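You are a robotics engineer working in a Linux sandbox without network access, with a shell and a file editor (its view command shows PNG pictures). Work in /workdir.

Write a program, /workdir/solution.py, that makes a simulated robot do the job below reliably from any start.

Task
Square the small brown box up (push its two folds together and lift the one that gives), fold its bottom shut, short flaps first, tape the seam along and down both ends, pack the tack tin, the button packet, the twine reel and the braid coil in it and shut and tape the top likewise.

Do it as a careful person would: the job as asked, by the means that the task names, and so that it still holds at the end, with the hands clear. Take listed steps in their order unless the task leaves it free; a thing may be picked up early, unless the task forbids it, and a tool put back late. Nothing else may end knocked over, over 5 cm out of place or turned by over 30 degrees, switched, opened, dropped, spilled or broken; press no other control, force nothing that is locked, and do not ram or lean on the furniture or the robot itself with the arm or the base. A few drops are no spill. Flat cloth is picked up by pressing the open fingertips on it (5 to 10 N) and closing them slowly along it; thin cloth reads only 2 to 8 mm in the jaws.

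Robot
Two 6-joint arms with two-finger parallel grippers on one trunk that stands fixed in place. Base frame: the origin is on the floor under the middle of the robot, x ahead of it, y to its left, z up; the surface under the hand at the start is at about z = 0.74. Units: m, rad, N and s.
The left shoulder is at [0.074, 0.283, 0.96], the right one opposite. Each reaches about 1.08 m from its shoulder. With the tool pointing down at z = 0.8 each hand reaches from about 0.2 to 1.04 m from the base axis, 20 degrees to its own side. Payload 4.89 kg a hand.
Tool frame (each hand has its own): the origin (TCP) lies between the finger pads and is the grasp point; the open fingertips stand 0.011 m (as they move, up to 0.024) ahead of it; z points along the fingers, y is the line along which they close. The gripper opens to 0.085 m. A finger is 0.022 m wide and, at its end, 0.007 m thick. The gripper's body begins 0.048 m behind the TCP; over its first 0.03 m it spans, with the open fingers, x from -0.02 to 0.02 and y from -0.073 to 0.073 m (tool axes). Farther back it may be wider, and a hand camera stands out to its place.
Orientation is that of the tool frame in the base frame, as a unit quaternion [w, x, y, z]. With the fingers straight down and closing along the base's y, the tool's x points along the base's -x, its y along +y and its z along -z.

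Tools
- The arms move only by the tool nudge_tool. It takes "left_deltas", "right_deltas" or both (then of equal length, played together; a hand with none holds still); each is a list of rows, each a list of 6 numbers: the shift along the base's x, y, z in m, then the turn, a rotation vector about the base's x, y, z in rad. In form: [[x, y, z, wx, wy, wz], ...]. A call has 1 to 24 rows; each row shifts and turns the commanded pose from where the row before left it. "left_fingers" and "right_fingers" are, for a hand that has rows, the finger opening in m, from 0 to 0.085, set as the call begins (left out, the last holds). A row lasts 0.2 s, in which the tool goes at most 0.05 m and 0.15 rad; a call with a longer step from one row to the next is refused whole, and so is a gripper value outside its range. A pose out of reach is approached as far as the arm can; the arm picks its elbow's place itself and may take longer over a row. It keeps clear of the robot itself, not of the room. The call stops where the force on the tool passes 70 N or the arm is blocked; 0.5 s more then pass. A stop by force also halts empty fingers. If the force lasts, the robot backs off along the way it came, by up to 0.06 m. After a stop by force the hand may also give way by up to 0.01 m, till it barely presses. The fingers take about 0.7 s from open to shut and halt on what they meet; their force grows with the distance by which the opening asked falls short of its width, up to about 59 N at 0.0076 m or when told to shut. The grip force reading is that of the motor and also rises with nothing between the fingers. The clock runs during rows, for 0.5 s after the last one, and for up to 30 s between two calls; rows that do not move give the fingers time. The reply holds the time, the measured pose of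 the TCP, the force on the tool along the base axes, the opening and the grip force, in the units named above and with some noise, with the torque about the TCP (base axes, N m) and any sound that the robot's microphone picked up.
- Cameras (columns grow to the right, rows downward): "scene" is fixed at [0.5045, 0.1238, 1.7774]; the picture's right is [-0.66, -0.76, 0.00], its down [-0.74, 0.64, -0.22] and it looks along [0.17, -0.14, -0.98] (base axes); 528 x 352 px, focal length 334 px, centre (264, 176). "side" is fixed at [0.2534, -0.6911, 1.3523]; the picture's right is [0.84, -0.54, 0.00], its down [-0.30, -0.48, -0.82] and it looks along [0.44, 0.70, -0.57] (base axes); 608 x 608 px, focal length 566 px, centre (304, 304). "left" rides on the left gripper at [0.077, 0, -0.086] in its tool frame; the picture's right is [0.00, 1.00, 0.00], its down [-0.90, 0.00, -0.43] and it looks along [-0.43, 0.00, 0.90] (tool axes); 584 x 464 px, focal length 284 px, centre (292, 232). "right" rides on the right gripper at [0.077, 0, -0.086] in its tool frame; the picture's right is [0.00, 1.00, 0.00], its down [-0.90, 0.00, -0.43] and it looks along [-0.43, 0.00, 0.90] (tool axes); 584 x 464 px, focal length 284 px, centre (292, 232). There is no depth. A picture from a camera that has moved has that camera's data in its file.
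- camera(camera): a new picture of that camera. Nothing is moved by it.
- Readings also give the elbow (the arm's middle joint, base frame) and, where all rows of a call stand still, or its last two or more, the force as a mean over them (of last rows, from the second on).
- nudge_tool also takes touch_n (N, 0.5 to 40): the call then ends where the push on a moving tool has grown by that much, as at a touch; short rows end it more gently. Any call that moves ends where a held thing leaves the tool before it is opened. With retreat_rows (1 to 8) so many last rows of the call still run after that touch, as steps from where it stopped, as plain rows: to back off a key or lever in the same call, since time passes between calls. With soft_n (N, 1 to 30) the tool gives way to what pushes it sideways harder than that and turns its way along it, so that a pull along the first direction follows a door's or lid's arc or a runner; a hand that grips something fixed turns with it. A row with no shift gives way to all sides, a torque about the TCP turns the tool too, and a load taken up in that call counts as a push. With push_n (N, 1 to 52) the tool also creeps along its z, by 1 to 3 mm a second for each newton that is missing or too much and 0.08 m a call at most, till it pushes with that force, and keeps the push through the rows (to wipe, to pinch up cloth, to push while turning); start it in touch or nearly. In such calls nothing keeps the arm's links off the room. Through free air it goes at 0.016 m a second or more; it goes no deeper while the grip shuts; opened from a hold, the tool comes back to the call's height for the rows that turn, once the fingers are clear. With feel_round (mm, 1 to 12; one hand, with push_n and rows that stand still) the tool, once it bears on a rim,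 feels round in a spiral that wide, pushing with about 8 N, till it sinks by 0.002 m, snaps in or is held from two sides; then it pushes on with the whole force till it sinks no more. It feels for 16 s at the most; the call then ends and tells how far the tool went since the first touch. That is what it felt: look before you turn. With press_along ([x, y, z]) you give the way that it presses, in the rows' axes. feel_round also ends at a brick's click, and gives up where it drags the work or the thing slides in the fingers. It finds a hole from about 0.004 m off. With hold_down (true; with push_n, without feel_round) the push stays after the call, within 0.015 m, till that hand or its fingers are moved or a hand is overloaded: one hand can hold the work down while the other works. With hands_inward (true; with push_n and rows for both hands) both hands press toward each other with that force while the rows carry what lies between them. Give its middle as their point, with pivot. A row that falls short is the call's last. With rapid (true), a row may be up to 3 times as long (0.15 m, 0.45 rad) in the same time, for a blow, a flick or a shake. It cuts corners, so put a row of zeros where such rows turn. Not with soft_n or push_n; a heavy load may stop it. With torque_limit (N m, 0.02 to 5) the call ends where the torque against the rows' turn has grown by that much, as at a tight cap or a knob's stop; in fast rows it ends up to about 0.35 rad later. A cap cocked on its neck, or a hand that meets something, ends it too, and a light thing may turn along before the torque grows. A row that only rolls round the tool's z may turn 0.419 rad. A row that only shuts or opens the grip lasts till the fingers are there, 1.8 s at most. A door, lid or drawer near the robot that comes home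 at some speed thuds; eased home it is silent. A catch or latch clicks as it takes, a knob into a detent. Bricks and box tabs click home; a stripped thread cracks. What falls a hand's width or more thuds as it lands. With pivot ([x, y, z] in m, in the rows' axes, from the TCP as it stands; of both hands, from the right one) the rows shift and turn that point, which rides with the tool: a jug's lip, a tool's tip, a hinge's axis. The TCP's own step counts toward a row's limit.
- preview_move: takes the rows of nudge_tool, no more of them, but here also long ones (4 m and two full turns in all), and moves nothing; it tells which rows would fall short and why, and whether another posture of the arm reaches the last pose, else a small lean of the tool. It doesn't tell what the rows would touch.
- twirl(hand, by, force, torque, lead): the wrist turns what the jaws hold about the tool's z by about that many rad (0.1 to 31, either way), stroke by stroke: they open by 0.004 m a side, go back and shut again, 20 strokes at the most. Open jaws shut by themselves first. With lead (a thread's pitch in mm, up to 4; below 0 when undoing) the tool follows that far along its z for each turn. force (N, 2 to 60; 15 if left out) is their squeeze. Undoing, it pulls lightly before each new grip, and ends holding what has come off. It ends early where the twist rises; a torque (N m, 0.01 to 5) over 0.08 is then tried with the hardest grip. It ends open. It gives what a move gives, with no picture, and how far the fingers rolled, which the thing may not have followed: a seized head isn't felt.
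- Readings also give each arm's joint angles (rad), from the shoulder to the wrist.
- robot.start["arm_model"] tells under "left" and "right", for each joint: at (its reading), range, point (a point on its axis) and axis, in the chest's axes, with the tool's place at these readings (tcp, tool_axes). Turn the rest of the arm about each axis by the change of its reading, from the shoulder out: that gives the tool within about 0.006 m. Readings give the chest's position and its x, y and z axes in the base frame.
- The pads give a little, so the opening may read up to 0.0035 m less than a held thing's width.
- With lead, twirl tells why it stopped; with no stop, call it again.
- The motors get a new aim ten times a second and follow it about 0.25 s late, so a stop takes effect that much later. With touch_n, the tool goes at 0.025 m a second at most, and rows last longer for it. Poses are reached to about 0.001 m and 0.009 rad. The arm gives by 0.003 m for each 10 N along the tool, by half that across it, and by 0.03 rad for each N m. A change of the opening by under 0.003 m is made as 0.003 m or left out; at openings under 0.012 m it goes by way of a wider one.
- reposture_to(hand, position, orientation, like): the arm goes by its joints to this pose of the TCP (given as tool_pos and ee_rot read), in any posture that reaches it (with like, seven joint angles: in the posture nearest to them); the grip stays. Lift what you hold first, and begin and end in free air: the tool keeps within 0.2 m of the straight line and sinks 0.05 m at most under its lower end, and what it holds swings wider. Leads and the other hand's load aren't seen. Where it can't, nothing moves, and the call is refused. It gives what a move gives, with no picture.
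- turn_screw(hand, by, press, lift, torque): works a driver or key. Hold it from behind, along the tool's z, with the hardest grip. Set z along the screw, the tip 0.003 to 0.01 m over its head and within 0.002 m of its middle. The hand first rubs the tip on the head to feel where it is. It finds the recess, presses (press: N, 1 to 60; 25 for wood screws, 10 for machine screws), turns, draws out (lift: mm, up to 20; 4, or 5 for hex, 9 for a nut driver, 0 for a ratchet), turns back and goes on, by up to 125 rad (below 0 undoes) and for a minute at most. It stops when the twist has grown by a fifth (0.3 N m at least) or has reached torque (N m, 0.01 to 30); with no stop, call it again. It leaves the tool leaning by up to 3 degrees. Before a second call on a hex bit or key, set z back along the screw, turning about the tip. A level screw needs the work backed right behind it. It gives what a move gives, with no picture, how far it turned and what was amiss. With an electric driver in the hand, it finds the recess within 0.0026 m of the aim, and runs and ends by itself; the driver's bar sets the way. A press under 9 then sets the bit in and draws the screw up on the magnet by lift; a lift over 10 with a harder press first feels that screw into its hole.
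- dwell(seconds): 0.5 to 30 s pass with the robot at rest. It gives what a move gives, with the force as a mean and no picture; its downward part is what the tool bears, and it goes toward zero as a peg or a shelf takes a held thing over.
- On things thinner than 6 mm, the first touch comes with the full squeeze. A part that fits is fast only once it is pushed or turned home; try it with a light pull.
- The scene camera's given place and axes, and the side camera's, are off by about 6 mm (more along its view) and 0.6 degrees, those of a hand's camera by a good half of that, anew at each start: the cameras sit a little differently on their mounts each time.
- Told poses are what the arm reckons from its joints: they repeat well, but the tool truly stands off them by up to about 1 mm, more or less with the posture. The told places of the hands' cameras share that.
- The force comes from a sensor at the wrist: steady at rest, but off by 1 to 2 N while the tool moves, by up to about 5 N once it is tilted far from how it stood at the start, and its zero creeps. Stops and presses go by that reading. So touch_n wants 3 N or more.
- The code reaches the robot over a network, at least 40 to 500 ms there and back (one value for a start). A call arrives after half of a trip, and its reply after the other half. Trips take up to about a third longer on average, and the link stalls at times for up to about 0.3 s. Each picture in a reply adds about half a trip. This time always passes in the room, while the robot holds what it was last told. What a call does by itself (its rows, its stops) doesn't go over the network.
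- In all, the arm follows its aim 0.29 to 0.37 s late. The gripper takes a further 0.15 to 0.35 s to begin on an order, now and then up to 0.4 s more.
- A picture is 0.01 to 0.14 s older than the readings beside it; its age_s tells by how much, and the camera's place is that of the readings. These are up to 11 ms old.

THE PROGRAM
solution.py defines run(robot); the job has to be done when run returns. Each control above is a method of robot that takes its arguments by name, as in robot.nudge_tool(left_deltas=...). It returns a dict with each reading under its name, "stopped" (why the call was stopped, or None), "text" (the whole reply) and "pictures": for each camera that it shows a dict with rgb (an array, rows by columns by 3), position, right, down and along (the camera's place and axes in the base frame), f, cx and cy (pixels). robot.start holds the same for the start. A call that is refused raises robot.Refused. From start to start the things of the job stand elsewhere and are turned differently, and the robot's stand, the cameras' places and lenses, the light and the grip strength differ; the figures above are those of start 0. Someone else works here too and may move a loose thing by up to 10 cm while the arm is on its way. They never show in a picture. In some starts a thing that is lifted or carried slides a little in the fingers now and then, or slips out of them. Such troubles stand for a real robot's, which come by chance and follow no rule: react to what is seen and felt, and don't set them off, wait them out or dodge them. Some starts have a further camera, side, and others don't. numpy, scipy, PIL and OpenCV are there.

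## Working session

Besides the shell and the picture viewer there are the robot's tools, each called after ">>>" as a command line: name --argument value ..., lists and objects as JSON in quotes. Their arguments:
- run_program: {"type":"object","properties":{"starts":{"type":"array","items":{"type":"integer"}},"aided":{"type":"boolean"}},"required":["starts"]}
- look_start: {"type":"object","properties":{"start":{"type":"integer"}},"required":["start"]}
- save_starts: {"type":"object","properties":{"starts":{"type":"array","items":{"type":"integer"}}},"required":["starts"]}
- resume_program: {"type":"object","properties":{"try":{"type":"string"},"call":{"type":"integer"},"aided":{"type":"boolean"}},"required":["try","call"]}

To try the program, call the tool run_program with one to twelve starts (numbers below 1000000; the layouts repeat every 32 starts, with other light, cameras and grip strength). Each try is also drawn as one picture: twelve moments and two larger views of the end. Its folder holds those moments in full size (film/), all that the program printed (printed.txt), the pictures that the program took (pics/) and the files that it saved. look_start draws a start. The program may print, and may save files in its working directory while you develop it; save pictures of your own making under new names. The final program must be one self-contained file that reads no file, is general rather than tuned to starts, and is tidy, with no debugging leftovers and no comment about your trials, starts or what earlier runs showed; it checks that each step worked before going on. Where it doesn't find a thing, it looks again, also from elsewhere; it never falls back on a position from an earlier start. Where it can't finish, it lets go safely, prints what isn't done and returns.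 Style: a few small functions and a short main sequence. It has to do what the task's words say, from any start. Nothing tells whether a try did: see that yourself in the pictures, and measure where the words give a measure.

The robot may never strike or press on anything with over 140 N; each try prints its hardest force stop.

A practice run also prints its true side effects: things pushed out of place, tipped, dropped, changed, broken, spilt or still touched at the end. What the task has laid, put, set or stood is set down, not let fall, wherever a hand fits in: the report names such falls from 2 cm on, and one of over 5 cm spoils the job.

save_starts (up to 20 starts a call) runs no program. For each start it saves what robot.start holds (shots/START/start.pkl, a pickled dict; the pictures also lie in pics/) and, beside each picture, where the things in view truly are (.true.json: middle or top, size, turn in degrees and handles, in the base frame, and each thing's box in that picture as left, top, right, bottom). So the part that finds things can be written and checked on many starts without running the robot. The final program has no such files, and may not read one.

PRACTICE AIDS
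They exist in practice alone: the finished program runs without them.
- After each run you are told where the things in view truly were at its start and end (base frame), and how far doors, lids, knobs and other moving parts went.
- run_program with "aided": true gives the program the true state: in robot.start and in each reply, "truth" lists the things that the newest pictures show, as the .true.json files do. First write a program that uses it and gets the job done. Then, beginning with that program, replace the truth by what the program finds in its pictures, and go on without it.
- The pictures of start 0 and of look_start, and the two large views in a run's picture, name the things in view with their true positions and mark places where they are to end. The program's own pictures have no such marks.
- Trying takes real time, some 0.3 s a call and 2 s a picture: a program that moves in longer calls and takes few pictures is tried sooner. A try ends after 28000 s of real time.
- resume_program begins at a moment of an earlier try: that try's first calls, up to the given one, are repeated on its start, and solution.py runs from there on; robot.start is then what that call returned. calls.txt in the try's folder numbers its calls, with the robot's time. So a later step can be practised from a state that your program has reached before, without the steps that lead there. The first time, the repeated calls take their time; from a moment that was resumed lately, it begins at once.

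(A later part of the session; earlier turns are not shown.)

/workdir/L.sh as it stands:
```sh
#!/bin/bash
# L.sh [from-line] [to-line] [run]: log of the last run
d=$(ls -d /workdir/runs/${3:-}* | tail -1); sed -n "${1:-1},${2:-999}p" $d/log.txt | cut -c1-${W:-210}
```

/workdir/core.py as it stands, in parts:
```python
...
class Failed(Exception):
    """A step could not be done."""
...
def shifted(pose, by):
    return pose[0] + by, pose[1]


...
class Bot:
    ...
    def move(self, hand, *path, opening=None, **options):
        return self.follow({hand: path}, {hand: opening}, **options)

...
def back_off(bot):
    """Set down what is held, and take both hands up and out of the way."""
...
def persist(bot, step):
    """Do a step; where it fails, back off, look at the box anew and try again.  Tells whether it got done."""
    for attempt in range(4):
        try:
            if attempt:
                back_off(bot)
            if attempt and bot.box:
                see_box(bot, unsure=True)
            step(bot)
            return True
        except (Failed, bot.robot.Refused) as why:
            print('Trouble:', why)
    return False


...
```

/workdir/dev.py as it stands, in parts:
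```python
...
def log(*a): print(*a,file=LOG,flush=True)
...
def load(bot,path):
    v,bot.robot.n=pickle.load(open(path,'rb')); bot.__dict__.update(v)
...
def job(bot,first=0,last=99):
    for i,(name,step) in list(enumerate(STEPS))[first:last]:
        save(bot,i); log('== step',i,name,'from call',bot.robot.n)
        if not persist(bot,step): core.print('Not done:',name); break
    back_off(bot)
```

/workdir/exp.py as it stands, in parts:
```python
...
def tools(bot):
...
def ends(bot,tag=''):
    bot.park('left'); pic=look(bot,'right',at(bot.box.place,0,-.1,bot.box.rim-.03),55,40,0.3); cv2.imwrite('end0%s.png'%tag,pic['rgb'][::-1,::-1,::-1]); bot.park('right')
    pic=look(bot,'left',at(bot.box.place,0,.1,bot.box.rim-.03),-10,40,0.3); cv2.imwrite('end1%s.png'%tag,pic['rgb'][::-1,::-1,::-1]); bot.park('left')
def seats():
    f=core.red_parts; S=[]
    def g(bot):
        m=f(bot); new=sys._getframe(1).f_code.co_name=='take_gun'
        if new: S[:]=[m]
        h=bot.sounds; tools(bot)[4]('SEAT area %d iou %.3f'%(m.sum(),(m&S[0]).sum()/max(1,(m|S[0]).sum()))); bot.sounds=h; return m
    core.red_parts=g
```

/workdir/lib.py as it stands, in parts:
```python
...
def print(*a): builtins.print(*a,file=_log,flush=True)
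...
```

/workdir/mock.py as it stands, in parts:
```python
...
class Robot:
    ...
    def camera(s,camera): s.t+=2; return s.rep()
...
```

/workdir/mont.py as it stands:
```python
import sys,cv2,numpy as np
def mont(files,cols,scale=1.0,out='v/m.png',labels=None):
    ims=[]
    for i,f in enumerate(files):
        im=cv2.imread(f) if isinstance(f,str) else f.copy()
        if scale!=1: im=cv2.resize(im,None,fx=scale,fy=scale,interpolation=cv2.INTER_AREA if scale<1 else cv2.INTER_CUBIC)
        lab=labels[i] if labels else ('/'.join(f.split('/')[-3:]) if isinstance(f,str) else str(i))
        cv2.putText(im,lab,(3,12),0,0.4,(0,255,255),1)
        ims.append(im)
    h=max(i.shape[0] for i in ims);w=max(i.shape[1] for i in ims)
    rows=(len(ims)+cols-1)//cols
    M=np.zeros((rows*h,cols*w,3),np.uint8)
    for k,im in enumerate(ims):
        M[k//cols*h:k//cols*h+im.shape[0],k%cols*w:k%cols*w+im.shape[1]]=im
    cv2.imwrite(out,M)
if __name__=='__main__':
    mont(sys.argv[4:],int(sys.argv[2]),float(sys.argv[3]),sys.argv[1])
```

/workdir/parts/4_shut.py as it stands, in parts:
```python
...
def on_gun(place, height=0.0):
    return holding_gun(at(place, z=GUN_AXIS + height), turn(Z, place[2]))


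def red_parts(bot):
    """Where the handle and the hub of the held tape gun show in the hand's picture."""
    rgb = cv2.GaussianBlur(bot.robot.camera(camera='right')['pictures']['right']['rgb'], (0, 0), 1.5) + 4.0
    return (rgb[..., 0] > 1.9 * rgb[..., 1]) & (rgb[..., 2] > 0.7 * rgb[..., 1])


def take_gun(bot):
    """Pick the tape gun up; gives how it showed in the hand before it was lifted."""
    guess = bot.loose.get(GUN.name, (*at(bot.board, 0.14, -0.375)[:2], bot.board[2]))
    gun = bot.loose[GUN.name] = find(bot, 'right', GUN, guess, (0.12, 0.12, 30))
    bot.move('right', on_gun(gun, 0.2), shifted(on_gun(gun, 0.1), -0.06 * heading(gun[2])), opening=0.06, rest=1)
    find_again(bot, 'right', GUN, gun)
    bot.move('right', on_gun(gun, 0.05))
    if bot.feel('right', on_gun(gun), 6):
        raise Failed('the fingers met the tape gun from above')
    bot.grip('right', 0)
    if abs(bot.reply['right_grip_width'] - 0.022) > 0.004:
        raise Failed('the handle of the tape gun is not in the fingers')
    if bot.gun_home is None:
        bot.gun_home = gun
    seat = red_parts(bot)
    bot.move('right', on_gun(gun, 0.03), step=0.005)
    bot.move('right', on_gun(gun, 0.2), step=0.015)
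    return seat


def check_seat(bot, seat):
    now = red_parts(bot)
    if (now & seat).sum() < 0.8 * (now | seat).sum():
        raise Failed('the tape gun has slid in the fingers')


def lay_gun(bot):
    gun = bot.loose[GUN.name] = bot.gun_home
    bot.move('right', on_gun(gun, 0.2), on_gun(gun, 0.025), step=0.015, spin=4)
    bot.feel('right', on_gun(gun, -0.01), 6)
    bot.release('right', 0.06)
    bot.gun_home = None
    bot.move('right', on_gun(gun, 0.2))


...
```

```bash
cd /workdir && grep -n SEAT runs/044*/log.txt | cut -c1-170; cd runs/044*/pics; ls | head -30; cd /workdir; python3 mont.py v/a.png 2 0.8 $(ls runs/044*/pics/*right.png | sed -n '8,30p' | head -0) 2>/dev/null
```

```text
17:92 SEAT area 28743 iou 1.000 y-409.9 z-139.4 lean90.3 Ft-0.2 Fz1.0   inhand[0. 1. 0.] ([0.79, -0.282], -30.0)
25:98 SEAT area 39757 iou 0.558 y-139.5 z-67.4 lean-10.2 Ft0.8 Fz-4.4   inhand[ 1. -0.  0.] ([0.789, -0.282], -30.0)
60:126 SEAT area 28667 iou 1.000 y-449.9 z-140.1 lean89.3 Ft0.8 Fz2.7   inhand[-1.  0. -1.] ([0.77, -0.282], -36.0)
68:132 SEAT area 41431 iou 0.592 y-137.6 z-61.8 lean-10.4 Ft1.5 Fz-5.3   inhand[ 0.  0. -1.] ([0.77, -0.282], -36.0)
103:160 SEAT area 29044 iou 1.000 y-471.9 z-142.4 lean88.6 Ft-0.4 Fz1.0   inhand[0. 0. 0.] ([0.762, -0.283], -43.0)
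111:166 SEAT area 41585 iou 0.587 y-139.5 z-61.6 lean-10.4 Ft1.2 Fz-4.3   inhand[ 1.  0. -0.] ([0.762, -0.284], -43.0)
146:194 SEAT area 28637 iou 1.000 y-472.6 z-138.5 lean90.3 Ft-0.2 Fz1.7   inhand[-1.  0. -1.] ([0.76, -0.28], -42.0)
154:200 SEAT area 37740 iou 0.583 y-139.3 z-62.7 lean-10.1 Ft1.1 Fz-4.3   inhand[ 2.  0. -2.] ([0.76, -0.28], -42.0)
106_right.json
106_right.png
113_right.json
113_right.png
116_right.json
116_right.png
121_right.json
121_right.png
128_right.json
128_right.png
146_right.json
146_right.png
153_right.json
153_right.png
156_right.json
156_right.png
160_right.json
160_right.png
167_right.json
167_right.png
184_right.json
184_right.png
191_right.json
191_right.png
194_right.json
194_right.png
199_right.json
199_right.png
205_right.json
205_right.png
```

```bash
cd /workdir && python3 mont.py v/a.png 2 0.8 runs/044*/pics/{121,128,160,167}_right.png; W=170 ./L.sh 24 48
```

```text
98 cam
98 SEAT area 39757 iou 0.558 y-139.5 z-67.4 lean-10.2 Ft0.8 Fz-4.4   inhand[ 1. -0.  0.] ([0.789, -0.282], -30.0)
!! Trouble: the tape gun has slid in the fingers
99 t281 back_off:1004 |r [.969 -.386 1.125] F[-1 0 -6] gun[.979 -.388 1.078]/148/90
99       0 y-140.5 z32.6 lean-9.9 Ft0.9 Fz-6.0   inhand[0. 1. 0.] ([0.789, -0.282], -30.0)
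100 t283 back_off:1004 |l [.735 -.248 .948] F[0 1 2] STOP stopped in row 5 (left hand): the held thing left the tool; the commanded pose is now the measured one kb=56 fb=
101 t285 back_off:1004 |l [.734 -.248 .958] F[0 1 1] fb=53 kb=53
102 t287 back_off:1008 |l [.708 -.234 1.035] F[1 1 1]
103 t292 back_off:1009 |l [.52 .439 1.11] F[1 0 0]
104 t297 lay_gun:768 |r [.915 -.501 1.065] F[0 0 -4] in[.771 -.282 .907]/53/0 gun[.889 -.473 1.035]/119/52
105 t303 lay_gun:768 |r [.859 -.616 1.004] F[0 1 -4] gun[.882 -.574 .998]/41/13
106 t308 lay_gun:768 |r [.834 -.668 .802] F[0 0 -4] gun[.878 -.651 .799]/0/0
107 t310 lay_gun:769 |r [.834 -.669 .778] F[1 1 -2] TOUCH gun[.878 -.651 .775]/0/0
107       0 y-408.5 z-138.3 lean90.7 Ft-0.3 Fz-1.7   inhand[-0.  1. -0.] ([0.771, -0.282], -37.0)
108 t313 lay_gun:770 |r [.834 -.669 .778] F[1 0 0] w60.8 g0
109 t315 lay_gun:772 |r [.834 -.671 .978] F[0 0 0]
110 t316 back_off:1008 |r [.818 -.671 1.036] F[0 0 0]
111 t322 back_off:1009 |r [.52 -.44 1.11] F[0 0 1]
112 t324 persist:1019 |r [.66 -.307 1.184] F[0 0 0]
113 cam
   FIT3 box [0.773, -0.282, 53.125, 54.062] q=0.90 err[2 0]
114 t327 tape_seam:845 |r [.52 -.441 1.111] F[0 0 1]
115 t332 hold_down:709 |l [.721 -.243 1.] F[0 2 2] w85.1 g0
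116 t335 hold_down:710 |l [.721 -.243 .939] F[1 1 11] kb=72 fb=74
117 t337 hold_down:711 |l [.721 -.243 .93] F[1 1 15] fb=88 kb=87
```

View /workdir/v/a.png

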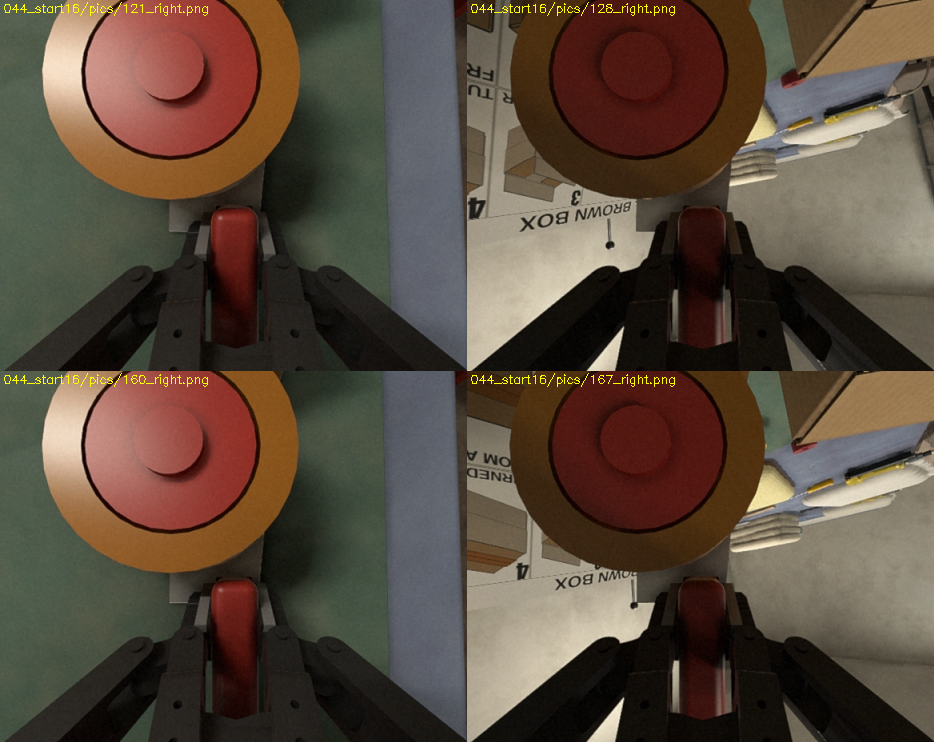

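```bash
cd /workdir && python3 - <<'E'
p='parts/4_shut.py'; s=open(p).read()
a=s.index('def red_parts'); b=s.index('def take_gun')
s=s[:a]+'''def see_hub(bot):
    """Column, row and radius, in the hand's picture, of the dark ring round the hub of the held tape gun."""
    def match(radius):
        ring = cv2.circle(np.zeros((2 * radius + 1,) * 2, np.float32), (radius, radius), radius, 1)
        _, score, _, middle = cv2.minMaxLoc(cv2.filter2D(dark, -1, ring / ring.sum(), borderType=cv2.BORDER_CONSTANT))
        return score, *middle, radius

    red = np.log(bot.robot.camera(camera='right')['pictures']['right']['rgb'][:250, :, 0] + np.float32(4))
    dark = np.clip(cv2.GaussianBlur(red, (0, 0), 4) - cv2.GaussianBlur(red, (0, 0), 1.5), -0.2, 0.2)
    return np.array(max(map(match, range(80, 140)))[1:])


'''+s[b:]
a=s.index('def check_seat'); b=s.index('def lay_gun')
s=s[:a]+s[b:]
s=s.replace("seat = red_parts(bot)","seat = see_hub(bot)").replace("gives how it showed in the hand before it was lifted","gives where its hub showed before it was lifted")
s=s.replace("""    check_seat(bot, seat)
""","""    if np.any(np.abs(see_hub(bot) - seat) > (15, 15, 3)):
        raise Failed('the tape gun has slid in the fingers')
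""")
s=s.replace("bot.move('right', on_gun(gun, 0.2), on_gun(gun, 0.025), step=0.015, spin=4)","bot.move('right', on_gun(gun, 0.32), on_gun(gun, 0.025), step=0.015, spin=4)")
open(p,'w').write(s)
p='exp.py'; s=open(p).read()
s=s[:s.index('def seats')]+'''def seats():
    f=core.see_hub
    def g(bot):
        m=f(bot); h=bot.sounds; tools(bot)[4]('SEAT %s'%m); bot.sounds=h; return m
    core.see_hub=g
'''
open(p,'w').write(s)
p='dev.py'; s=open(p).read()
s=s.replace("""core.print('Not done:',name); break
    back_off(bot)""","""core.print('Not done:',name); back_off(bot); raise Failed('job')
    back_off(bot)""")
open(p,'w').write(s)
E
./build.sh; python3 - <<'E'
import core,cv2,time,numpy as np
class B: pass
for n in (121,128,160,167,199,205):
    b=B(); b.robot=B(); b.robot.camera=lambda camera:{'pictures':{'right':{'rgb':cv2.imread('runs/044_start16/pics/%d_right.png'%n)[:,:,::-1]}}}
    t=time.time(); print(n,core.see_hub(b),round(time.time()-t,2))
E
grep -n 'for attempt' parts/6_main.py; sed -i 's/for attempt in range(4)/for attempt in range(6)/' parts/6_main.py; ./build.sh; sed -n 1,200p mock.py | grep -n 'red_parts\|see_hub\|camera'
```

```text
121 [214  90 109] 0.76
128 [214  90 109] 0.57
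160 [213  93 109] 0.71
167 [213  92 109] 0.58
199 [213  88 110] 0.56
205 [213  88 110] 0.57
22:    for attempt in range(4):
16:    def camera(s,camera): s.t+=2; return s.rep()
67:    def mpic(bot,camera): r.bot=bot; r.t+=2
```

>>> resume_program --try "037_start16" --call 79 --aided true

```text
start 16: the program ran to its end; ended at 1616 s after 511 calls; force stops 0; side effects: none; picture: runs/045_start16/film.png
truly, at the start (base frame, m): small brown box middle [0.875, -0.26, 0.748], turned -90.0 degrees; tack tin middle [0.81, 0.057, 0.761], turned -91.0 degrees; small brown box inside top [0.833, -0.26, 0.819], turned -90.0 degrees; button packet middle [0.727, -0.019, 0.761], turned -176.0 degrees; twine reel middle [1.017, -0.029, 0.765], turned 107.0 degrees; braid coil middle [0.942, 0.116, 0.758], turned 122.0 degrees; small brown box back bottom flap middle [0.791, -0.4, 0.757], turned to 0.0 degrees (shut 90.0, open 0.0); small brown box right bottom flap middle [0.795, -0.43, 0.75], turned to -0.0 degrees (shut 90.0, open 0.0); small brown box front bottom flap middle [0.791, -0.26, 0.748], turned to 0.0 degrees (shut 90.0, open 0.0); small brown box back wall middle [0.875, -0.4, 0.757], turned to 178.0 degrees (shut 90.0, open 0.0); small brown box left bottom flap middle [0.795, -0.23, 0.754], turned to 0.0 degrees (shut 90.0, open 0.0); small brown box right wall middle [0.875, -0.43, 0.75], turned to 2.0 degrees (shut 90.0, open 0.0); packing board middle [0.88, -0.33, 0.743], turned -90.0 degrees
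truly, at the end (base frame, m): small brown box middle [0.766, -0.348, 0.796], turned 149.0 degrees; tack tin middle [0.788, -0.308, 0.764], turned -121.0 degrees; button packet middle [0.822, -0.254, 0.768], turned -31.0 degrees; twine reel middle [0.788, -0.313, 0.798], turned 67.0 degrees; braid coil middle [0.816, -0.261, 0.796], turned -108.0 degrees; small brown box front top flap middle [0.784, -0.318, 0.844], turned to 90.3 degrees (shut 90.0, open 0.0); small brown box right top flap middle [0.745, -0.252, 0.84], turned to 90.0 degrees (shut 90.0, open 0.0); small brown box right wall middle [0.714, -0.234, 0.796], turned to 89.0 degrees (shut 90.0, open 0.0); yellow air stapler hose coupler middle [0.656, 0.632, 0.762], turned -82.0 degrees; small brown box back top flap middle [0.819, -0.254, 0.844], turned to 90.3 degrees (shut 90.0, open 0.0); yellow air stapler magazine slide middle [0.764, 0.568, 0.762], slid to 0.0 (shut 0.0, open 0.11); small brown box left top flap middle [0.858, -0.32, 0.84], turned to 90.0 degrees (shut 90.0, open 0.0)
truly, parts that move: small brown box back bottom flap turns from 90 (shut) to 0 (open) degrees: 0 at the start, 0 to 90.3 on the way, 90 at the end; small brown box right bottom flap turns from 90 (shut) to 0 (open) degrees: -0 at the start, -0 to 90 on the way, 89.7 at the end; small brown box front bottom flap turns from 90 (shut) to 0 (open) degrees: 0 at the start, 0 to 90.3 on the way, 90 at the end; small brown box back wall turns from 90 (shut) to 0 (open) degrees: 178 at the start, 90.9 to 178 on the way, 91 at the end; small brown box left bottom flap turns from 90 (shut) to 0 (open) degrees: 0 at the start, 0 to 90 on the way, 89.7 at the end; small brown box right wall turns from 90 (shut) to 0 (open) degrees: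 2 at the start, 2 to 89.1 on the way, 89 at the end; small brown box left wall turns from 90 (shut) to 0 (open) degrees: 89 at the start, 88.9 to 89.1 on the way, 89 at the end; small brown box left top flap turns from 90 (shut) to 0 (open) degrees: 0 at the start, -5 to 143.4 on the way, 90 at the end
Trouble: the tape gun has slid in the fingers
Trouble: the tape is not stuck in one piece
Trouble: it slipped out of the fingers
Trouble: it slipped out of the fingers
Trouble: the tape is not stuck in one piece
Trouble: the tape gun has slid in the fingers
Trouble: the tape is not stuck in one piece
Not done: tape the top
EXC Failed('job')
```

```bash
cd /workdir; grep -n '!!\|== step\|SEAT' runs/045*/log.txt | cut -c1-170; wc -l runs/045*/log.txt; ls runs/045* | grep -v fit
```

```text
1:== step 4 tape the bottom from call 79
17:92 SEAT [213  92 108] y-410.6 z-139.1 lean90.0 Ft0.3 Fz0.6   inhand[-1.  0. -1.] ([0.79, -0.282], -30.0)
25:98 SEAT [217  90 103] y-141.1 z-66.3 lean-10.2 Ft0.6 Fz-4.3   inhand[ 1.  0. -3.] ([0.79, -0.282], -30.0)
26:!! Trouble: the tape gun has slid in the fingers
61:127 SEAT [214  96 110] y-411.0 z-142.0 lean88.8 Ft-1.1 Fz2.5   inhand[-2. -0. -0.] ([0.789, -0.281], -30.0)
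69:133 SEAT [213  95 110] y-142.1 z-66.1 lean-9.9 Ft1.4 Fz-4.8   inhand[-1.  0. -1.] ([0.789, -0.281], -30.0)
140:== step 5 lay the box on its end from call 182
153:== step 6 stand it on its bottom from call 193
166:== step 7 open the top from call 204
201:== step 8 pack the tack tin from call 229
220:== step 9 pack the button packet from call 244
240:== step 10 pack the twine reel from call 260
277:== step 11 pack the braid coil from call 291
314:== step 12 fold the top shut from call 322
354:== step 13 tape the top from call 357
370:370 SEAT [216  98 107] y-409.8 z-69.5 lean90.0 Ft-0.5 Fz2.9   inhand[-2. -0. -3.] ([0.801, -0.284], 150.0)
378:376 SEAT [216  98 106] y-139.7 z-62.2 lean-10.2 Ft1.7 Fz-4.7   inhand[-1.  0. -2.] ([0.801, -0.284], 150.0)
424:!! Trouble: the tape is not stuck in one piece
433:!! Trouble: it slipped out of the fingers
460:430 SEAT [214  89 109] y-427.6 z-70.9 lean90.1 Ft-0.5 Fz1.9 rip, snap, rip, ripriprip, rip, riprip, rip, ripriprip, snap, ripsnapthud  inhand[-0.  0. -1.] ([0.8, -0.2
463:!! Trouble: it slipped out of the fingers
490:453 SEAT [216  96 109] y-431.8 z-70.6 lean90.3 Ft0.1 Fz2.3 rip, snap, rip, ripriprip, rip, riprip, rip, ripriprip, snap, ripsnapthudthud  inhand[-2. -0. -1.] ([0.801,
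498:459 SEAT [215  96 109] y-144.4 z-62.6 lean-10.0 Ft2.4 Fz-5.0 rip, snap, rip, ripriprip, rip, riprip, rip, ripriprip, snap, ripsnapthudthud  inhand[-2.  0. -1.] ([0.80
543:!! Trouble: the tape is not stuck in one piece
577:512 SEAT [216  92 108] y-411.0 z-70.9 lean89.7 Ft-0.4 Fz3.2 rip, snap, rip, ripriprip, rip, riprip, rip, ripriprip, snap, ripsnap  inhand[-0.  0. -1.] ([0.801, -0.286
585:518 SEAT [230  96  89] y-137.9 z-63.1 lean-10.4 Ft2.4 Fz-3.8 rip, snap, rip, ripriprip, rip, riprip, rip, ripriprip, snap, ripsnap  inhand[ 2.  0. -6.] ([0.801, -0.28
586:!! Trouble: the tape gun has slid in the fingers
620:546 SEAT [213  94 110] y-411.7 z-72.3 lean89.5 Ft-1.0 Fz1.6 rip, snap, rip, ripriprip, rip, riprip, rip, ripriprip, snap, ripsnap  inhand[-1.  1. -1.] ([0.802, -0.286
628:552 SEAT [213  94 110] y-138.9 z-63.2 lean-10.1 Ft1.7 Fz-4.0 rip, snap, rip, ripriprip, rip, riprip, rip, ripriprip, snap, ripsnap  inhand[-1.  0.  0.] ([0.802, -0.28
673:!! Trouble: the tape is not stuck in one piece
674:!! Not done: tape the top
690 runs/045_start16/log.txt
calls.txt
ck_10.pkl
ck_11.pkl
ck_12.pkl
ck_13.pkl
ck_4.pkl
ck_5.pkl
ck_6.pkl
ck_7.pkl
ck_8.pkl
ck_9.pkl
end0.png
end1.png
film
film.png
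log.txt
pics
printed.txt
solution.py
truths.pkl
```

View /workdir/runs/045_start16/film.png

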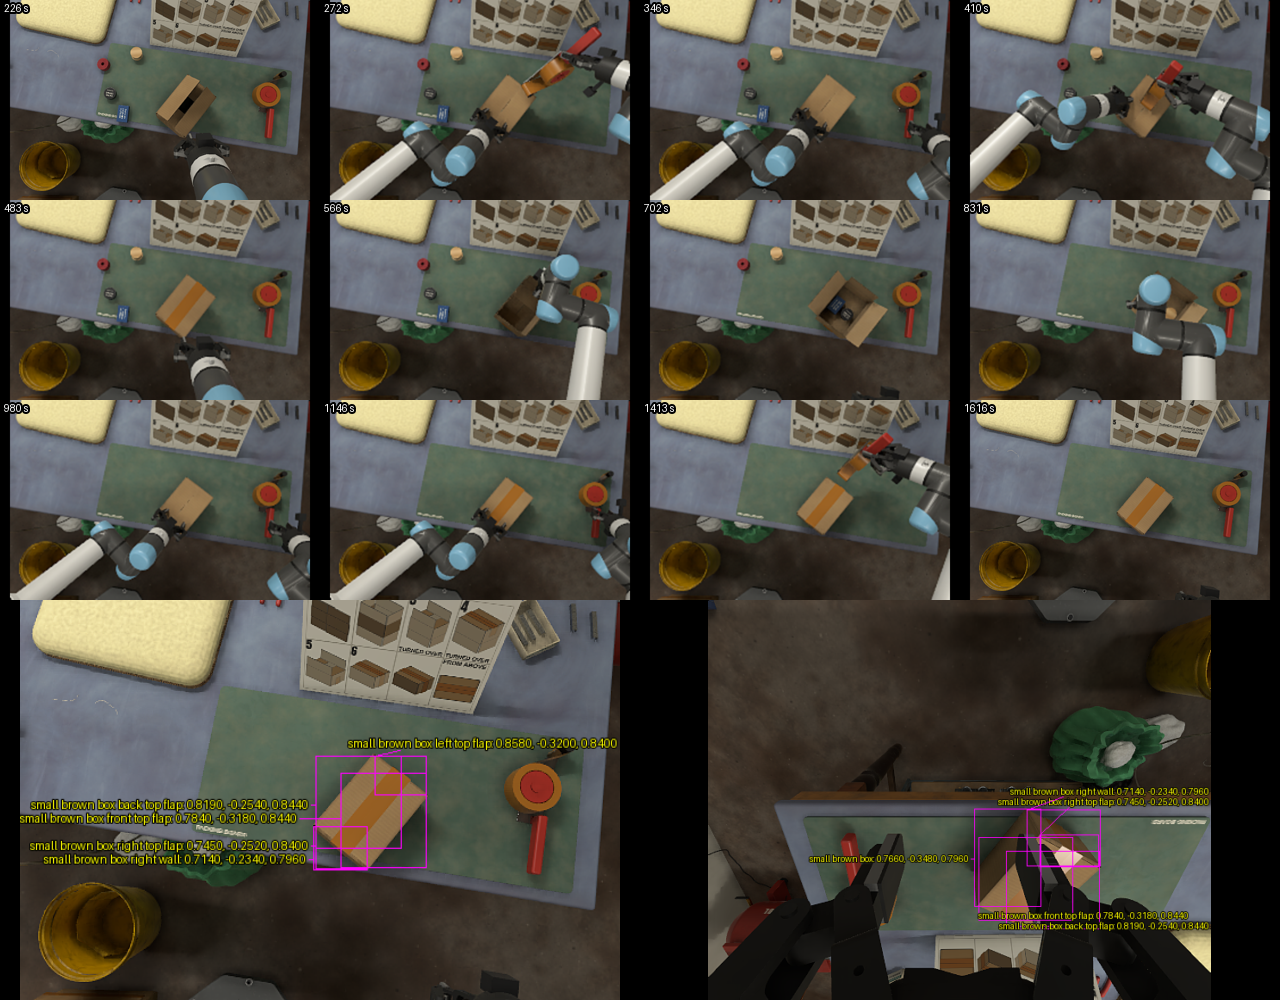

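```bash
cd /workdir && sed -n '70,128p' runs/045*/log.txt | grep -v '|[lr] \[' | cut -c1-120; echo; sed -n '379,440p' runs/045*/log.txt | grep -v ' run_tape.*|r \[' | cut -c1-170
```

```text
134       0 y-113.4 z-66.8 lean-8.9 Ft0.7 Fz-5.0   inhand[-1.  0.  0.] ([0.789, -0.281], -29.0)
135       [-0.9  0.5  0. ] y-111.3 z-68.3 lean-7.9 Ft-5.4 Fz-4.5   inhand[-1.  0. -0.] ([0.789, -0.281], -30.0)
136       [-0.9  0.5  0. ] y-108.6 z-8.6 lean-7.5 Ft-5.3 Fz-5.4   inhand[-1.  2. -0.] ([0.787, -0.281], -30.0)
137       0 y-99.0 z15.8 lean-10.1 Ft1.4 Fz-5.4   inhand[-1.  0. -0.] ([0.789, -0.281], -30.0)
138       0 y-96.5 z15.6 lean-9.9 Ft1.4 Fz-4.7   inhand[-1.  1. -0.] ([0.789, -0.281], -30.0)
139       [-0. -0. -1.] y-97.2 z10.7 lean-9.7 Ft-1.7 Fz4.8   inhand[-1.  0. -0.] ([0.789, -0.281], -30.0)
140       [-0. -0. -1.] y0.0 z10.9 lean-10.4 Ft0.3 Fz3.2   inhand[-1.  0.  0.] ([0.789, -0.281], -29.0)
141       0 y-1.1 z13.1 lean-9.9 Ft1.2 Fz-4.7   inhand[-1.  0.  0.] ([0.789, -0.281], -29.0)
147       0 y0.9 z12.6 lean52.4 Ft1.0 Fz-5.7   inhand[-1. -0.  0.] ([0.789, -0.281], -30.0)
148       [-0. -0. -1.] y-4.8 z10.8 lean54.8 Ft1.5 Fz2.8   inhand[-2. -0.  0.] ([0.789, -0.281], -30.0)
149       [-0. -0. -1.] y92.9 z9.3 lean55.2 Ft0.5 Fz2.8   inhand[-1.  0.  1.] ([0.789, -0.281], -30.0)
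150       0 y121.9 z0.5 lean52.7 Ft0.8 Fz-5.2   inhand[-2.  0. -0.] ([0.789, -0.281], -29.0)
151       0 y121.9 z-10.2 lean52.9 Ft1.7 Fz-4.3   inhand[-2. -0.  0.] ([0.789, -0.281], -29.0)
152       [ 0.9 -0.5 -0. ] y116.1 z-11.0 lean52.4 Ft6.2 Fz-5.4   inhand[-2. -0.  0.] ([0.789, -0.281], -29.0)
153       [ 0.9 -0.5 -0. ] y114.8 z-55.4 lean52.2 Ft7.2 Fz-4.2   inhand[-1. -1. -0.] ([0.789, -0.281], -29.0)
154       0 y114.8 z-56.1 lean40.9 Ft7.9 Fz-4.3   inhand[-1. -0.  0.] ([0.789, -0.281], -29.0)
155       0 y139.4 z-53.9 lean42.1 Ft1.3 Fz-4.9   inhand[-1. -0. -1.] ([0.789, -0.281], -29.0)
156       0 y146.0 z70.9 lean42.3 Ft1.9 Fz-6.0   inhand[-0. -1.  0.] ([0.789, -0.281], -29.0)
159       0 y-1.0 z59.9 lean0.4 Ft1.5 Fz-4.5   inhand[-0. -1. -0.] ([0.789, -0.281], -29.0)
164       0 y-413.2 z-138.0 lean90.4 Ft0.3 Fz-0.6   inhand[-1. -0. -1.] ([0.789, -0.281], -29.0)
169 cam
   FIT6 box [0.791, -0.281, 59.844, 83.625] q=0.83 err[2 0]

377       0 y-117.1 z-62.6 lean-9.7 Ft2.5 Fz-4.9   inhand[-1.  0. -2.] ([0.8, -0.284], 150.0)
378       [-0.9  0.5  0. ] y-115.1 z-64.1 lean-7.9 Ft-4.8 Fz-5.2   inhand[-1.  1. -3.] ([0.8, -0.284], 149.0)
379       [-0.9  0.5  0. ] y-112.8 z-5.0 lean-7.5 Ft-5.6 Fz-5.7   inhand[-2.  1. -2.] ([0.8, -0.284], 149.0)
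380       0 y-101.3 z19.6 lean-10.2 Ft2.5 Fz-5.4   inhand[-1.  1. -3.] ([0.8, -0.284], 149.0)
381       0 y-101.4 z19.7 lean-9.8 Ft1.7 Fz-5.4   inhand[-1.  0. -3.] ([0.8, -0.284], 149.0)
382       [-0. -0. -1.] y-101.8 z9.4 lean-9.7 Ft-1.1 Fz4.6   inhand[-1.  0. -2.] ([0.8, -0.284], 149.0)
383       [-0. -0. -1.] y-5.0 z9.5 lean-10.3 Ft-0.2 Fz3.1   inhand[-1.  1. -2.] ([0.8, -0.284], 149.0)
384       0 y-6.1 z12.4 lean-9.8 Ft1.8 Fz-5.2   inhand[-1.  1. -2.] ([0.8, -0.284], 149.0)
385 t1035 run_tape:821 |l [.74 -.249 .884] F[0 1 2] STOP stopped in row 3 (left hand): the held thing left the tool; the commanded pose is now the measured one
386 t1037 run_tape:821 |l [.74 -.249 .912] F[0 1 1]
387 t1039 hold_down:709 |l [.802 -.211 .942] F[1 1 2] w0.0 g34
388 t1041 hold_down:710 |l [.802 -.211 .874] F[2 1 3]
389 t1044 hold_down:711 |l [.802 -.212 .871] F[2 2 18]
390       0 y-6.0 z12.2 lean52.5 Ft1.9 Fz-6.0   inhand[-2. -0. -1.] ([0.8, -0.284], 149.0)
391       [-0. -0. -1.] y-10.6 z9.4 lean54.8 Ft3.3 Fz2.8   inhand[-2.  0. -2.] ([0.8, -0.284], 149.0)
392       [-0. -0. -1.] y88.1 z7.1 lean55.4 Ft0.4 Fz3.4   inhand[-2.  0. -2.] ([0.8, -0.284], 149.0)
393       0 y115.9 z-2.3 lean52.9 Ft1.7 Fz-5.9   inhand[-1.  0. -1.] ([0.8, -0.284], 149.0)
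394       0 y116.5 z-10.4 lean52.9 Ft2.4 Fz-5.8   inhand[-2. -0. -1.] ([0.8, -0.284], 149.0)
395       [ 0.9 -0.5 -0. ] y112.8 z-13.2 lean51.9 Ft6.9 Fz-4.6   inhand[-2. -1. -1.] ([0.8, -0.284], 149.0)
396       [ 0.9 -0.5 -0. ] y111.6 z-56.7 lean51.9 Ft7.4 Fz-5.2   inhand[-1. -1. -2.] ([0.8, -0.284], 149.0)
397       0 y112.3 z-57.0 lean40.7 Ft7.3 Fz-6.7   inhand[-1. -0. -1.] ([0.8, -0.284], 149.0)
398       0 y136.3 z-54.1 lean42.2 Ft2.1 Fz-5.6   inhand[-1. -1. -2.] ([0.8, -0.284], 149.0)
399       0 y141.2 z69.8 lean42.2 Ft1.9 Fz-5.8   inhand[-1. -1. -1.] ([0.8, -0.284], 149.0)
400 t1077 run_tape:837 |l [.802 -.212 .921] F[2 1 2]
401 t1081 run_tape:838 |l [.521 .44 1.111] F[1 -1 0]
402       0 y-0.7 z58.7 lean0.1 Ft2.3 Fz-5.4   inhand[-1.  0. -1.] ([0.8, -0.284], 149.0)
!! Trouble: the tape is not stuck in one piece
403 t1088 back_off:1005 |r [.825 -.303 1.192] F[-2 0 -5] gun[.842 -.307 1.148]/-170/89
403       0 y0.2 z158.8 lean-0.1 Ft1.9 Fz-5.3   inhand[-1. -0. -2.] ([0.8, -0.284], 149.0)
404 t1090 back_off:1005 |l [.521 .44 1.141] F[1 -1 0]
405 t1091 back_off:1009 |l [.521 .44 1.151] F[1 -1 0]
406 t1092 back_off:1010 |l [.52 .441 1.11] F[0 -1 1]
407 t1098 lay_gun:768 |r [.829 -.454 1.153] F[-1 0 -5] gun[.809 -.429 1.12]/117/56
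408 t1104 lay_gun:768 |r [.834 -.605 1.115] F[-1 1 -4] gun[.857 -.565 1.107]/40/15
409 t1107 lay_gun:768 |r [.836 -.675 1.038] F[-1 0 0] HEARD thud STOP stopped in row 16 (right hand): the held thing left the tool; the commanded pose is now the measured
!! Trouble: it slipped out of the fingers
410 t1109 back_off:1005 |r [.836 -.675 1.068] F[-1 1 -1]
410       0 y-411.3 z218.4 lean90.1 Ft1.3 Fz-0.6   inhand[   4.  -26. -290.] ([0.8, -0.284], 149.0)
411 t1111 back_off:1005 |l [.519 .441 1.14] F[1 -1 0]
412 t1112 back_off:1009 |l [.52 .441 1.151] F[1 -1 0]
413 t1113 back_off:1010 |l [.52 .44 1.11] F[1 -1 1]
414 t1114 back_off:1009 |r [.834 -.675 1.078] F[0 0 0]
415 t1119 back_off:1010 |r [.519 -.44 1.109] F[0 0 1]
```

```bash
cd /workdir && python3 mont.py v/a.png 2 1 runs/045*/end0.png runs/045*/end1.png; sed -n '460,464p;499,543p;629,673p' runs/045*/log.txt | grep 'HEARD\|STOP\|!!' | cut -c1-150
```

```text
432 t1158 take_gun:762 |r [.84 -.7 .978] F[0 1 0] HEARD thud STOP stopped in row 12 (right hand): the held thing left the tool; the commanded pose is 
!! Trouble: it slipped out of the fingers
460 t1235 run_tape:809 |r [.951 -.38 .962] F[-2 -1 -5] HEARD rip TOUCH gun[.961 -.382 .917]/147/90
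462 t1242 run_tape:812 |r [.941 -.375 1.023] F[4 -4 -5] HEARD rip, snap, rip, rip gun[.953 -.378 .978]/144/91
463 t1245 run_tape:813 |r [.939 -.372 1.044] F[-2 0 -5] HEARD rip gun[.949 -.375 .999]/146/90
466 t1255 run_tape:818 |r [.857 -.322 1.033] F[-1 -1 4] HEARD rip, rip, rip gun[.866 -.324 .987]/149/90
474 t1278 run_tape:826 |r [.608 -.173 .987] F[-1 0 4] HEARD rip, rip, rip gun[.648 -.194 .977]/-31/90
477 t1286 run_tape:829 |r [.593 -.163 .974] F[-6 3 -5] HEARD rip gun[.632 -.183 .961]/-32/90
478 t1289 run_tape:829 |r [.594 -.163 .93] F[-6 3 -5] HEARD rip, snap, rip gun[.632 -.184 .917]/-32/90
479 t1291 run_tape:832 |r [.619 -.178 .952] F[-8 2 -6] HEARD snap gun[.655 -.197 .93]/-32/89
!! Trouble: the tape is not stuck in one piece
553 t1504 run_tape:809 |r [.952 -.38 .961] F[-2 0 -5] HEARD rip TOUCH gun[.962 -.383 .915]/150/90
555 t1512 run_tape:812 |r [.942 -.375 1.021] F[5 -3 -5] HEARD rip, snap, rip, rip gun[.955 -.378 .976]/149/90
556 t1514 run_tape:813 |r [.941 -.373 1.043] F[-2 0 -5] HEARD rip gun[.951 -.375 .997]/149/90
559 t1524 run_tape:818 |r [.857 -.323 1.034] F[-1 0 4] HEARD rip, rip, rip gun[.866 -.325 .988]/153/89
567 t1548 run_tape:826 |r [.606 -.171 .988] F[-1 0 3] HEARD rip, rip, rip gun[.646 -.193 .978]/-32/90
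570 t1555 run_tape:829 |r [.593 -.163 .975] F[-6 3 -4] HEARD rip gun[.632 -.184 .962]/-33/89
571 t1558 run_tape:829 |r [.594 -.163 .931] F[-6 3 -4] HEARD rip, snap, rip gun[.634 -.184 .917]/-33/89
572 t1560 run_tape:832 |r [.619 -.178 .952] F[-6 3 -5] HEARD snap gun[.656 -.197 .93]/-33/89
!! Trouble: the tape is not stuck in one piece
```

View /workdir/v/a.png

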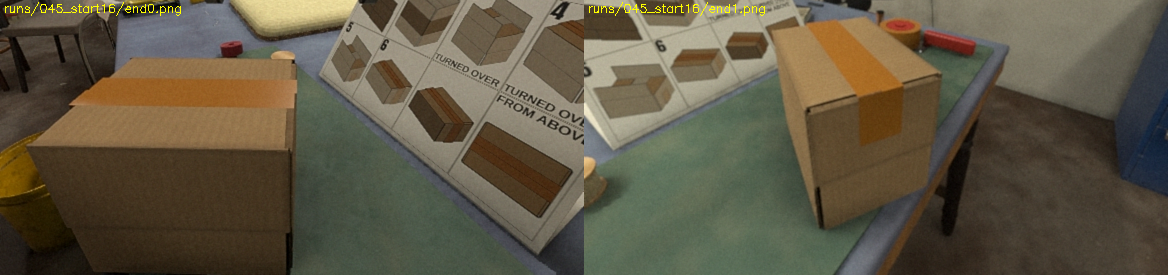

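```bash
cd /workdir
cat > solution.py <<'E'
import sys; sys.path.insert(0,'/workdir')
from exp import *
@guarded
def run(bot):
    load(bot,'/workdir/runs/037_start6/ck_4.pkl'); seats(); job(bot,4,13)
    m=bot.move
    def move(hand,*path,**k):
        d=path[-1][0]-bot.aimed[hand][0]
        if 'push_n' in k and hand=='right' and abs(d[2])>0.03:
            n=int(abs(d[2])/0.004)
            for i in range(n):
                m(hand,shifted(bot.aimed[hand],d/n),**k); tools(bot)[4]('FINE')
            bot.sounds='rip'; return False
        return m(hand,*path,**k)
    bot.move=move
    job(bot,13); ends(bot,'t')
E
```

```text
(no output)
```

>>> resume_program --try "037_start6" --call 79 --aided true

```text
start 6: the program ran to its end; ended at 943 s after 251 calls; force stops 0; side effects: none; picture: runs/046_start6/film.png
truly, at the start (base frame, m): tack tin middle [0.803, -0.042, 0.761], turned 58.0 degrees; small brown box inside top [0.786, -0.238, 0.819], turned -106.0 degrees; button packet middle [0.831, 0.069, 0.761], turned -111.0 degrees; twine reel middle [0.957, -0.071, 0.765], turned 126.0 degrees; braid coil middle [0.966, 0.094, 0.758], turned -18.0 degrees; small brown box back bottom flap middle [0.706, -0.36, 0.757], turned to 0.0 degrees (shut 90.0, open 0.0); small brown box right bottom flap middle [0.701, -0.39, 0.75], turned to -0.0 degrees (shut 90.0, open 0.0); small brown box back wall middle [0.787, -0.384, 0.757], turned to 178.0 degrees (shut 90.0, open 0.0); small brown box right wall middle [0.778, -0.413, 0.75], turned to 2.0 degrees (shut 90.0, open 0.0); small brown box front bottom flap middle [0.746, -0.226, 0.748], turned to 0.0 degrees (shut 90.0, open 0.0); small brown box left bottom flap middle [0.758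, -0.198, 0.754], turned to 0.0 degrees (shut 90.0, open 0.0); packing board middle [0.833, -0.282, 0.743], turned -90.0 degrees; small brown box left wall middle [0.834, -0.221, 0.754], turned to 2.0 degrees (shut 90.0, open 0.0); small brown box right top flap middle [0.855, -0.435, 0.75], turned to -0.0 degrees (shut 90.0, open 0.0); small brown box back top flap middle [0.867, -0.407, 0.757], turned to 0.0 degrees (shut 90.0, open 0.0)
truly, at the end (base frame, m): small brown box middle [0.73, -0.288, 0.865], turned -28.0 degrees; tack tin middle [0.803, -0.042, 0.761], turned 58.0 degrees; small brown box inside top [0.764, -0.225, 0.907], turned -28.0 degrees; button packet middle [0.831, 0.069, 0.761], turned -111.0 degrees; twine reel middle [0.957, -0.071, 0.765], turned 126.0 degrees; braid coil middle [0.965, 0.094, 0.758], turned -18.0 degrees; small brown box front bottom flap middle [0.747, -0.257, 0.913], turned to 90.3 degrees (shut 90.0, open 0.0); small brown box left bottom flap middle [0.706, -0.194, 0.909], turned to 90.0 degrees (shut 90.0, open 0.0); small brown box left wall middle [0.675, -0.176, 0.865], turned to 89.1 degrees (shut 90.0, open 0.0); small brown box right bottom flap middle [0.823, -0.256, 0.909], turned to 90.2 degrees (shut 90.0, open 0.0); small brown box back bottom flap middle [0.783, -0.194, 0.913], turned to 90.3 degrees (shut 90.0, open 0.0); small brown box front top flap middle [0.73, -0.288, 0.781], turned to 0.5 degrees (shut 90.0, open 0.0); yellow air stapler hose coupler middle [0.606, 0.682, 0.762], turned -82.0 degrees; yellow air stapler magazine slide middle [0.715, 0.618, 0.762], slid to 0.0 (shut 0.0, open 0.11); small brown box left top flap middle [0.675, -0.176, 0.785], turned to 0.0 degrees (shut 90.0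, open 0.0); small brown box right wall middle [0.854, -0.274, 0.865], turned to 89.1 degrees (shut 90.0, open 0.0)
truly, parts that move: small brown box back bottom flap turns from 90 (shut) to 0 (open) degrees: 0 at the start, -3.8 to 90.3 on the way, 90.3 at the end; small brown box right bottom flap turns from 90 (shut) to 0 (open) degrees: -0 at the start, -0 to 150.1 on the way, 90.2 at the end; small brown box back wall turns from 90 (shut) to 0 (open) degrees: 178 at the start, 45 to 178 on the way, 90.9 at the end; small brown box right wall turns from 90 (shut) to 0 (open) degrees: 2 at the start, 2 to 135 on the way, 89.1 at the end; small brown box front bottom flap turns from 90 (shut) to 0 (open) degrees: 0 at the start, 0 to 90.3 on the way, 90.3 at the end; small brown box left bottom flap turns from 90 (shut) to 0 (open) degrees: 0 at the start, 0 to 140.6 on the way, 90 at the end; small brown box left wall turns from 90 (shut) to 0 (open) degrees: 2 at the start, 2 to 135 on the way, 89.1 at the end; small brown box right top flap turns from 90 (shut) to 0 (open) degrees: -0 at the start, -0 to -0 on the way, -0 at the end
Trouble: the tape gun has slid in the fingers
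Trouble: it slipped out of the fingers
Trouble: the tape is not stuck in one piece
Trouble: it slipped out of the fingers
Trouble: the roller does not bear on the box
Trouble: the roller does not bear on the box
Not done: tape the bottom
EXC Failed('job')
```

```bash
cd /workdir && grep -n '!!\|SEAT\|take_gun.*|r\|HEARD\|STOP' runs/046*/log.txt | cut -c1-150 | grep -v 'take_gun:7[45]' ; sed -n 750,765p core.py
```

```text
17:92 SEAT [214  99 114] y-393.6 z-139.6 lean90.0 Ft0.1 Fz0.7   inhand[-5.  0. -0.] ([0.764, -0.227], -28.0)
18:93 t256 take_gun:761 |r [.794 -.622 .807] F[0 1 -4] gun[.833 -.604 .804]/0/0
19:94 t260 take_gun:762 |r [.794 -.622 .978] F[0 1 -3] gun[.833 -.605 .975]/0/0
24:98 SEAT [215  99 110] y-140.5 z-66.5 lean-10.3 Ft4.1 Fz-3.7   inhand[-3.  0. -0.] ([0.763, -0.227], -28.0)
25:!! Trouble: the tape gun has slid in the fingers
27:100 t280 back_off:1005 |l [.71 -.19 .948] F[-1 -2 1] STOP stopped in row 5 (left hand): the held thing left the tool; the commanded pose is now the
58:127 SEAT [214  96 114] y-392.0 z-141.5 lean88.8 Ft-0.6 Fz2.5   inhand[-4. -0. -1.] ([0.764, -0.225], -29.0)
59:128 t355 take_gun:761 |r [.793 -.618 .81] F[0 0 -4] gun[.833 -.601 .805]/0/0
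60:129 t358 take_gun:762 |r [.792 -.617 .98] F[1 1 -3] gun[.833 -.601 .975]/0/0
65:133 SEAT [214  96 114] y-137.4 z-65.8 lean-10.4 Ft4.2 Fz-3.9   inhand[-3. -0.  0.] ([0.764, -0.225], -29.0)
68:136 t384 run_tape:812 |r [.911 -.304 1.086] F[5 -1 -5] HEARD rip, rip gun[.924 -.307 1.042]/153/90
69:137 t387 run_tape:813 |r [.909 -.302 1.108] F[-2 3 -4] HEARD rip gun[.919 -.304 1.063]/152/90
72:140 t396 run_tape:818 |r [.824 -.256 1.101] F[-1 3 3] HEARD rip, rip, rip gun[.834 -.259 1.057]/156/89
74:142 t399 run_tape:821 |l [.708 -.189 .958] F[0 -1 0] STOP stopped in row 4 (left hand): the held thing left the tool; the commanded pose is now the
81:149 t421 run_tape:826 |r [.568 -.115 1.058] F[0 4 4] HEARD rip, rip, rip gun[.609 -.134 1.048]/-30/90
85:153 t432 run_tape:829 |r [.556 -.107 .999] F[-5 7 -4] HEARD rip gun[.595 -.126 .986]/-30/90
86:154 t434 run_tape:832 |r [.581 -.122 1.02] F[-6 6 -4] HEARD snap gun[.618 -.139 .999]/-31/89
94:162 t464 lay_gun:768 |r [.794 -.615 1.095] F[1 0 1] HEARD thud STOP stopped in row 11 (right hand): the held thing left the tool; the commanded pos
95:!! Trouble: it slipped out of the fingers
119:182 SEAT [212  99 113] y-382.6 z-138.8 lean90.2 Ft-0.5 Fz3.0 thud  inhand[-5.  1. -1.] ([0.764, -0.225], -29.0)
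120:183 t509 take_gun:761 |r [.8 -.616 .808] F[0 1 -3] gun[.836 -.591 .804]/12/0
121:184 t512 take_gun:762 |r [.801 -.615 .979] F[0 1 -3] gun[.836 -.59 .975]/11/0
126:188 SEAT [213  99 113] y-138.7 z-64.1 lean-10.2 Ft4.1 Fz-3.2 thud  inhand[-3.  0.  1.] ([0.764, -0.225], -29.0)
129:191 t538 run_tape:812 |r [.909 -.305 1.088] F[5 -2 -6] HEARD rip, rip gun[.922 -.309 1.045]/149/90
130:192 t541 run_tape:813 |r [.907 -.302 1.11] F[-3 4 -4] HEARD rip gun[.917 -.305 1.067]/150/90
133:195 t550 run_tape:818 |r [.824 -.257 1.101] F[-2 3 2] HEARD rip, rip, rip gun[.834 -.26 1.057]/151/90
141:203 t575 run_tape:826 |r [.571 -.117 1.058] F[-1 4 4] HEARD rip, rip, rip gun[.61 -.136 1.049]/-30/90
146:208 t588 run_tape:832 |r [.581 -.122 1.019] F[-6 6 -4] HEARD snap gun[.617 -.14 .999]/-30/90
152:!! Trouble: the tape is not stuck in one piece
159:220 t626 lay_gun:768 |r [.796 -.618 .909] F[0 0 1] HEARD thud STOP stopped in row 24 (right hand): the held thing left the tool; the commanded pos
160:!! Trouble: it slipped out of the fingers
185:241 SEAT [215  98 112] y-394.0 z-137.5 lean90.3 Ft-0.8 Fz3.1 snapthud  inhand[-5.  0. -2.] ([0.764, -0.225], -29.0)
186:242 t674 take_gun:761 |r [.791 -.618 .809] F[1 2 -3] gun[.832 -.604 .805]/-4/0
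187:243 t677 take_gun:762 |r [.791 -.618 .979] F[1 2 -3] gun[.832 -.604 .975]/-4/0
192:247 SEAT [215  98 112] y-140.9 z-63.9 lean-10.2 Ft4.1 Fz-3.3 snapthud  inhand[-3.  0. -0.] ([0.764, -0.225], -29.0)
195:250 t703 run_tape:812 |r [.91 -.304 1.088] F[6 -1 -5] HEARD rip, rip gun[.923 -.308 1.044]/153/90
196:251 t706 run_tape:813 |r [.907 -.302 1.11] F[-3 4 -4] HEARD rip gun[.918 -.304 1.066]/151/90
199:254 t716 run_tape:818 |r [.824 -.256 1.1] F[-2 3 4] HEARD rip, rip, rip gun[.834 -.258 1.056]/150/90
207:262 t739 run_tape:826 |r [.569 -.118 1.058] F[-1 3 2] HEARD rip, rip, rip gun[.609 -.137 1.048]/-29/90
211:!! Trouble: the roller does not bear on the box
217:271 t768 lay_gun:768 |r [.724 -.475 1.108] F[0 2 -3] HEARD snap gun[.73 -.435 1.09]/65/38
243:293 SEAT [216  90 112] y-383.7 z-138.1 lean90.1 Ft0.6 Fz0.9 snap  inhand[-2. -0. -2.] ([0.764, -0.225], -29.0)
244:294 t826 take_gun:761 |r [.788 -.615 .809] F[1 1 -3] gun[.831 -.598 .804]/0/0
245:295 t829 take_gun:762 |r [.788 -.615 .98] F[1 1 -3] gun[.831 -.598 .975]/0/0
250:299 SEAT [216  90 112] y-138.2 z-66.4 lean-10.2 Ft4.8 Fz-3.6 snap  inhand[-0.  0. -1.] ([0.764, -0.225], -29.0)
253:302 t855 run_tape:812 |r [.912 -.301 1.086] F[6 -1 -5] HEARD rip, rip gun[.924 -.305 1.04]/153/90
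254:303 t857 run_tape:813 |r [.909 -.299 1.108] F[-3 4 -4] HEARD rip gun[.919 -.3 1.061]/152/90
257:306 t867 run_tape:818 |r [.826 -.256 1.104] F[-2 3 4] HEARD rip, rip, rip gun[.836 -.257 1.056]/151/90
265:314 t890 run_tape:826 |r [.567 -.118 1.059] F[0 3 3] HEARD rip, rip, rip gun[.609 -.137 1.048]/-29/90
269:!! Trouble: the roller does not bear on the box
270:!! Not done: tape the bottom
275:322 t914 lay_gun:768 |r [.638 -.293 1.127] F[-1 3 -4] HEARD snap gun[.635 -.292 1.079]/117/82
    bot.move('right', on_gun(gun, 0.2), shifted(on_gun(gun, 0.1), -0.06 * heading(gun[2])), opening=0.06, rest=1)
    find_again(bot, 'right', GUN, gun)
    bot.move('right', on_gun(gun, 0.05))
    if bot.feel('right', on_gun(gun), 6):
        raise Failed('the fingers met the tape gun from above')
    bot.grip('right', 0)
    if abs(bot.reply['right_grip_width'] - 0.022) > 0.004:
        raise Failed('the handle of the tape gun is not in the fingers')
    if bot.gun_home is None:
        bot.gun_home = gun
    seat = see_hub(bot)
    bot.move('right', on_gun(gun, 0.03), step=0.005)
    bot.move('right', on_gun(gun, 0.2), step=0.015)
    return seat
```

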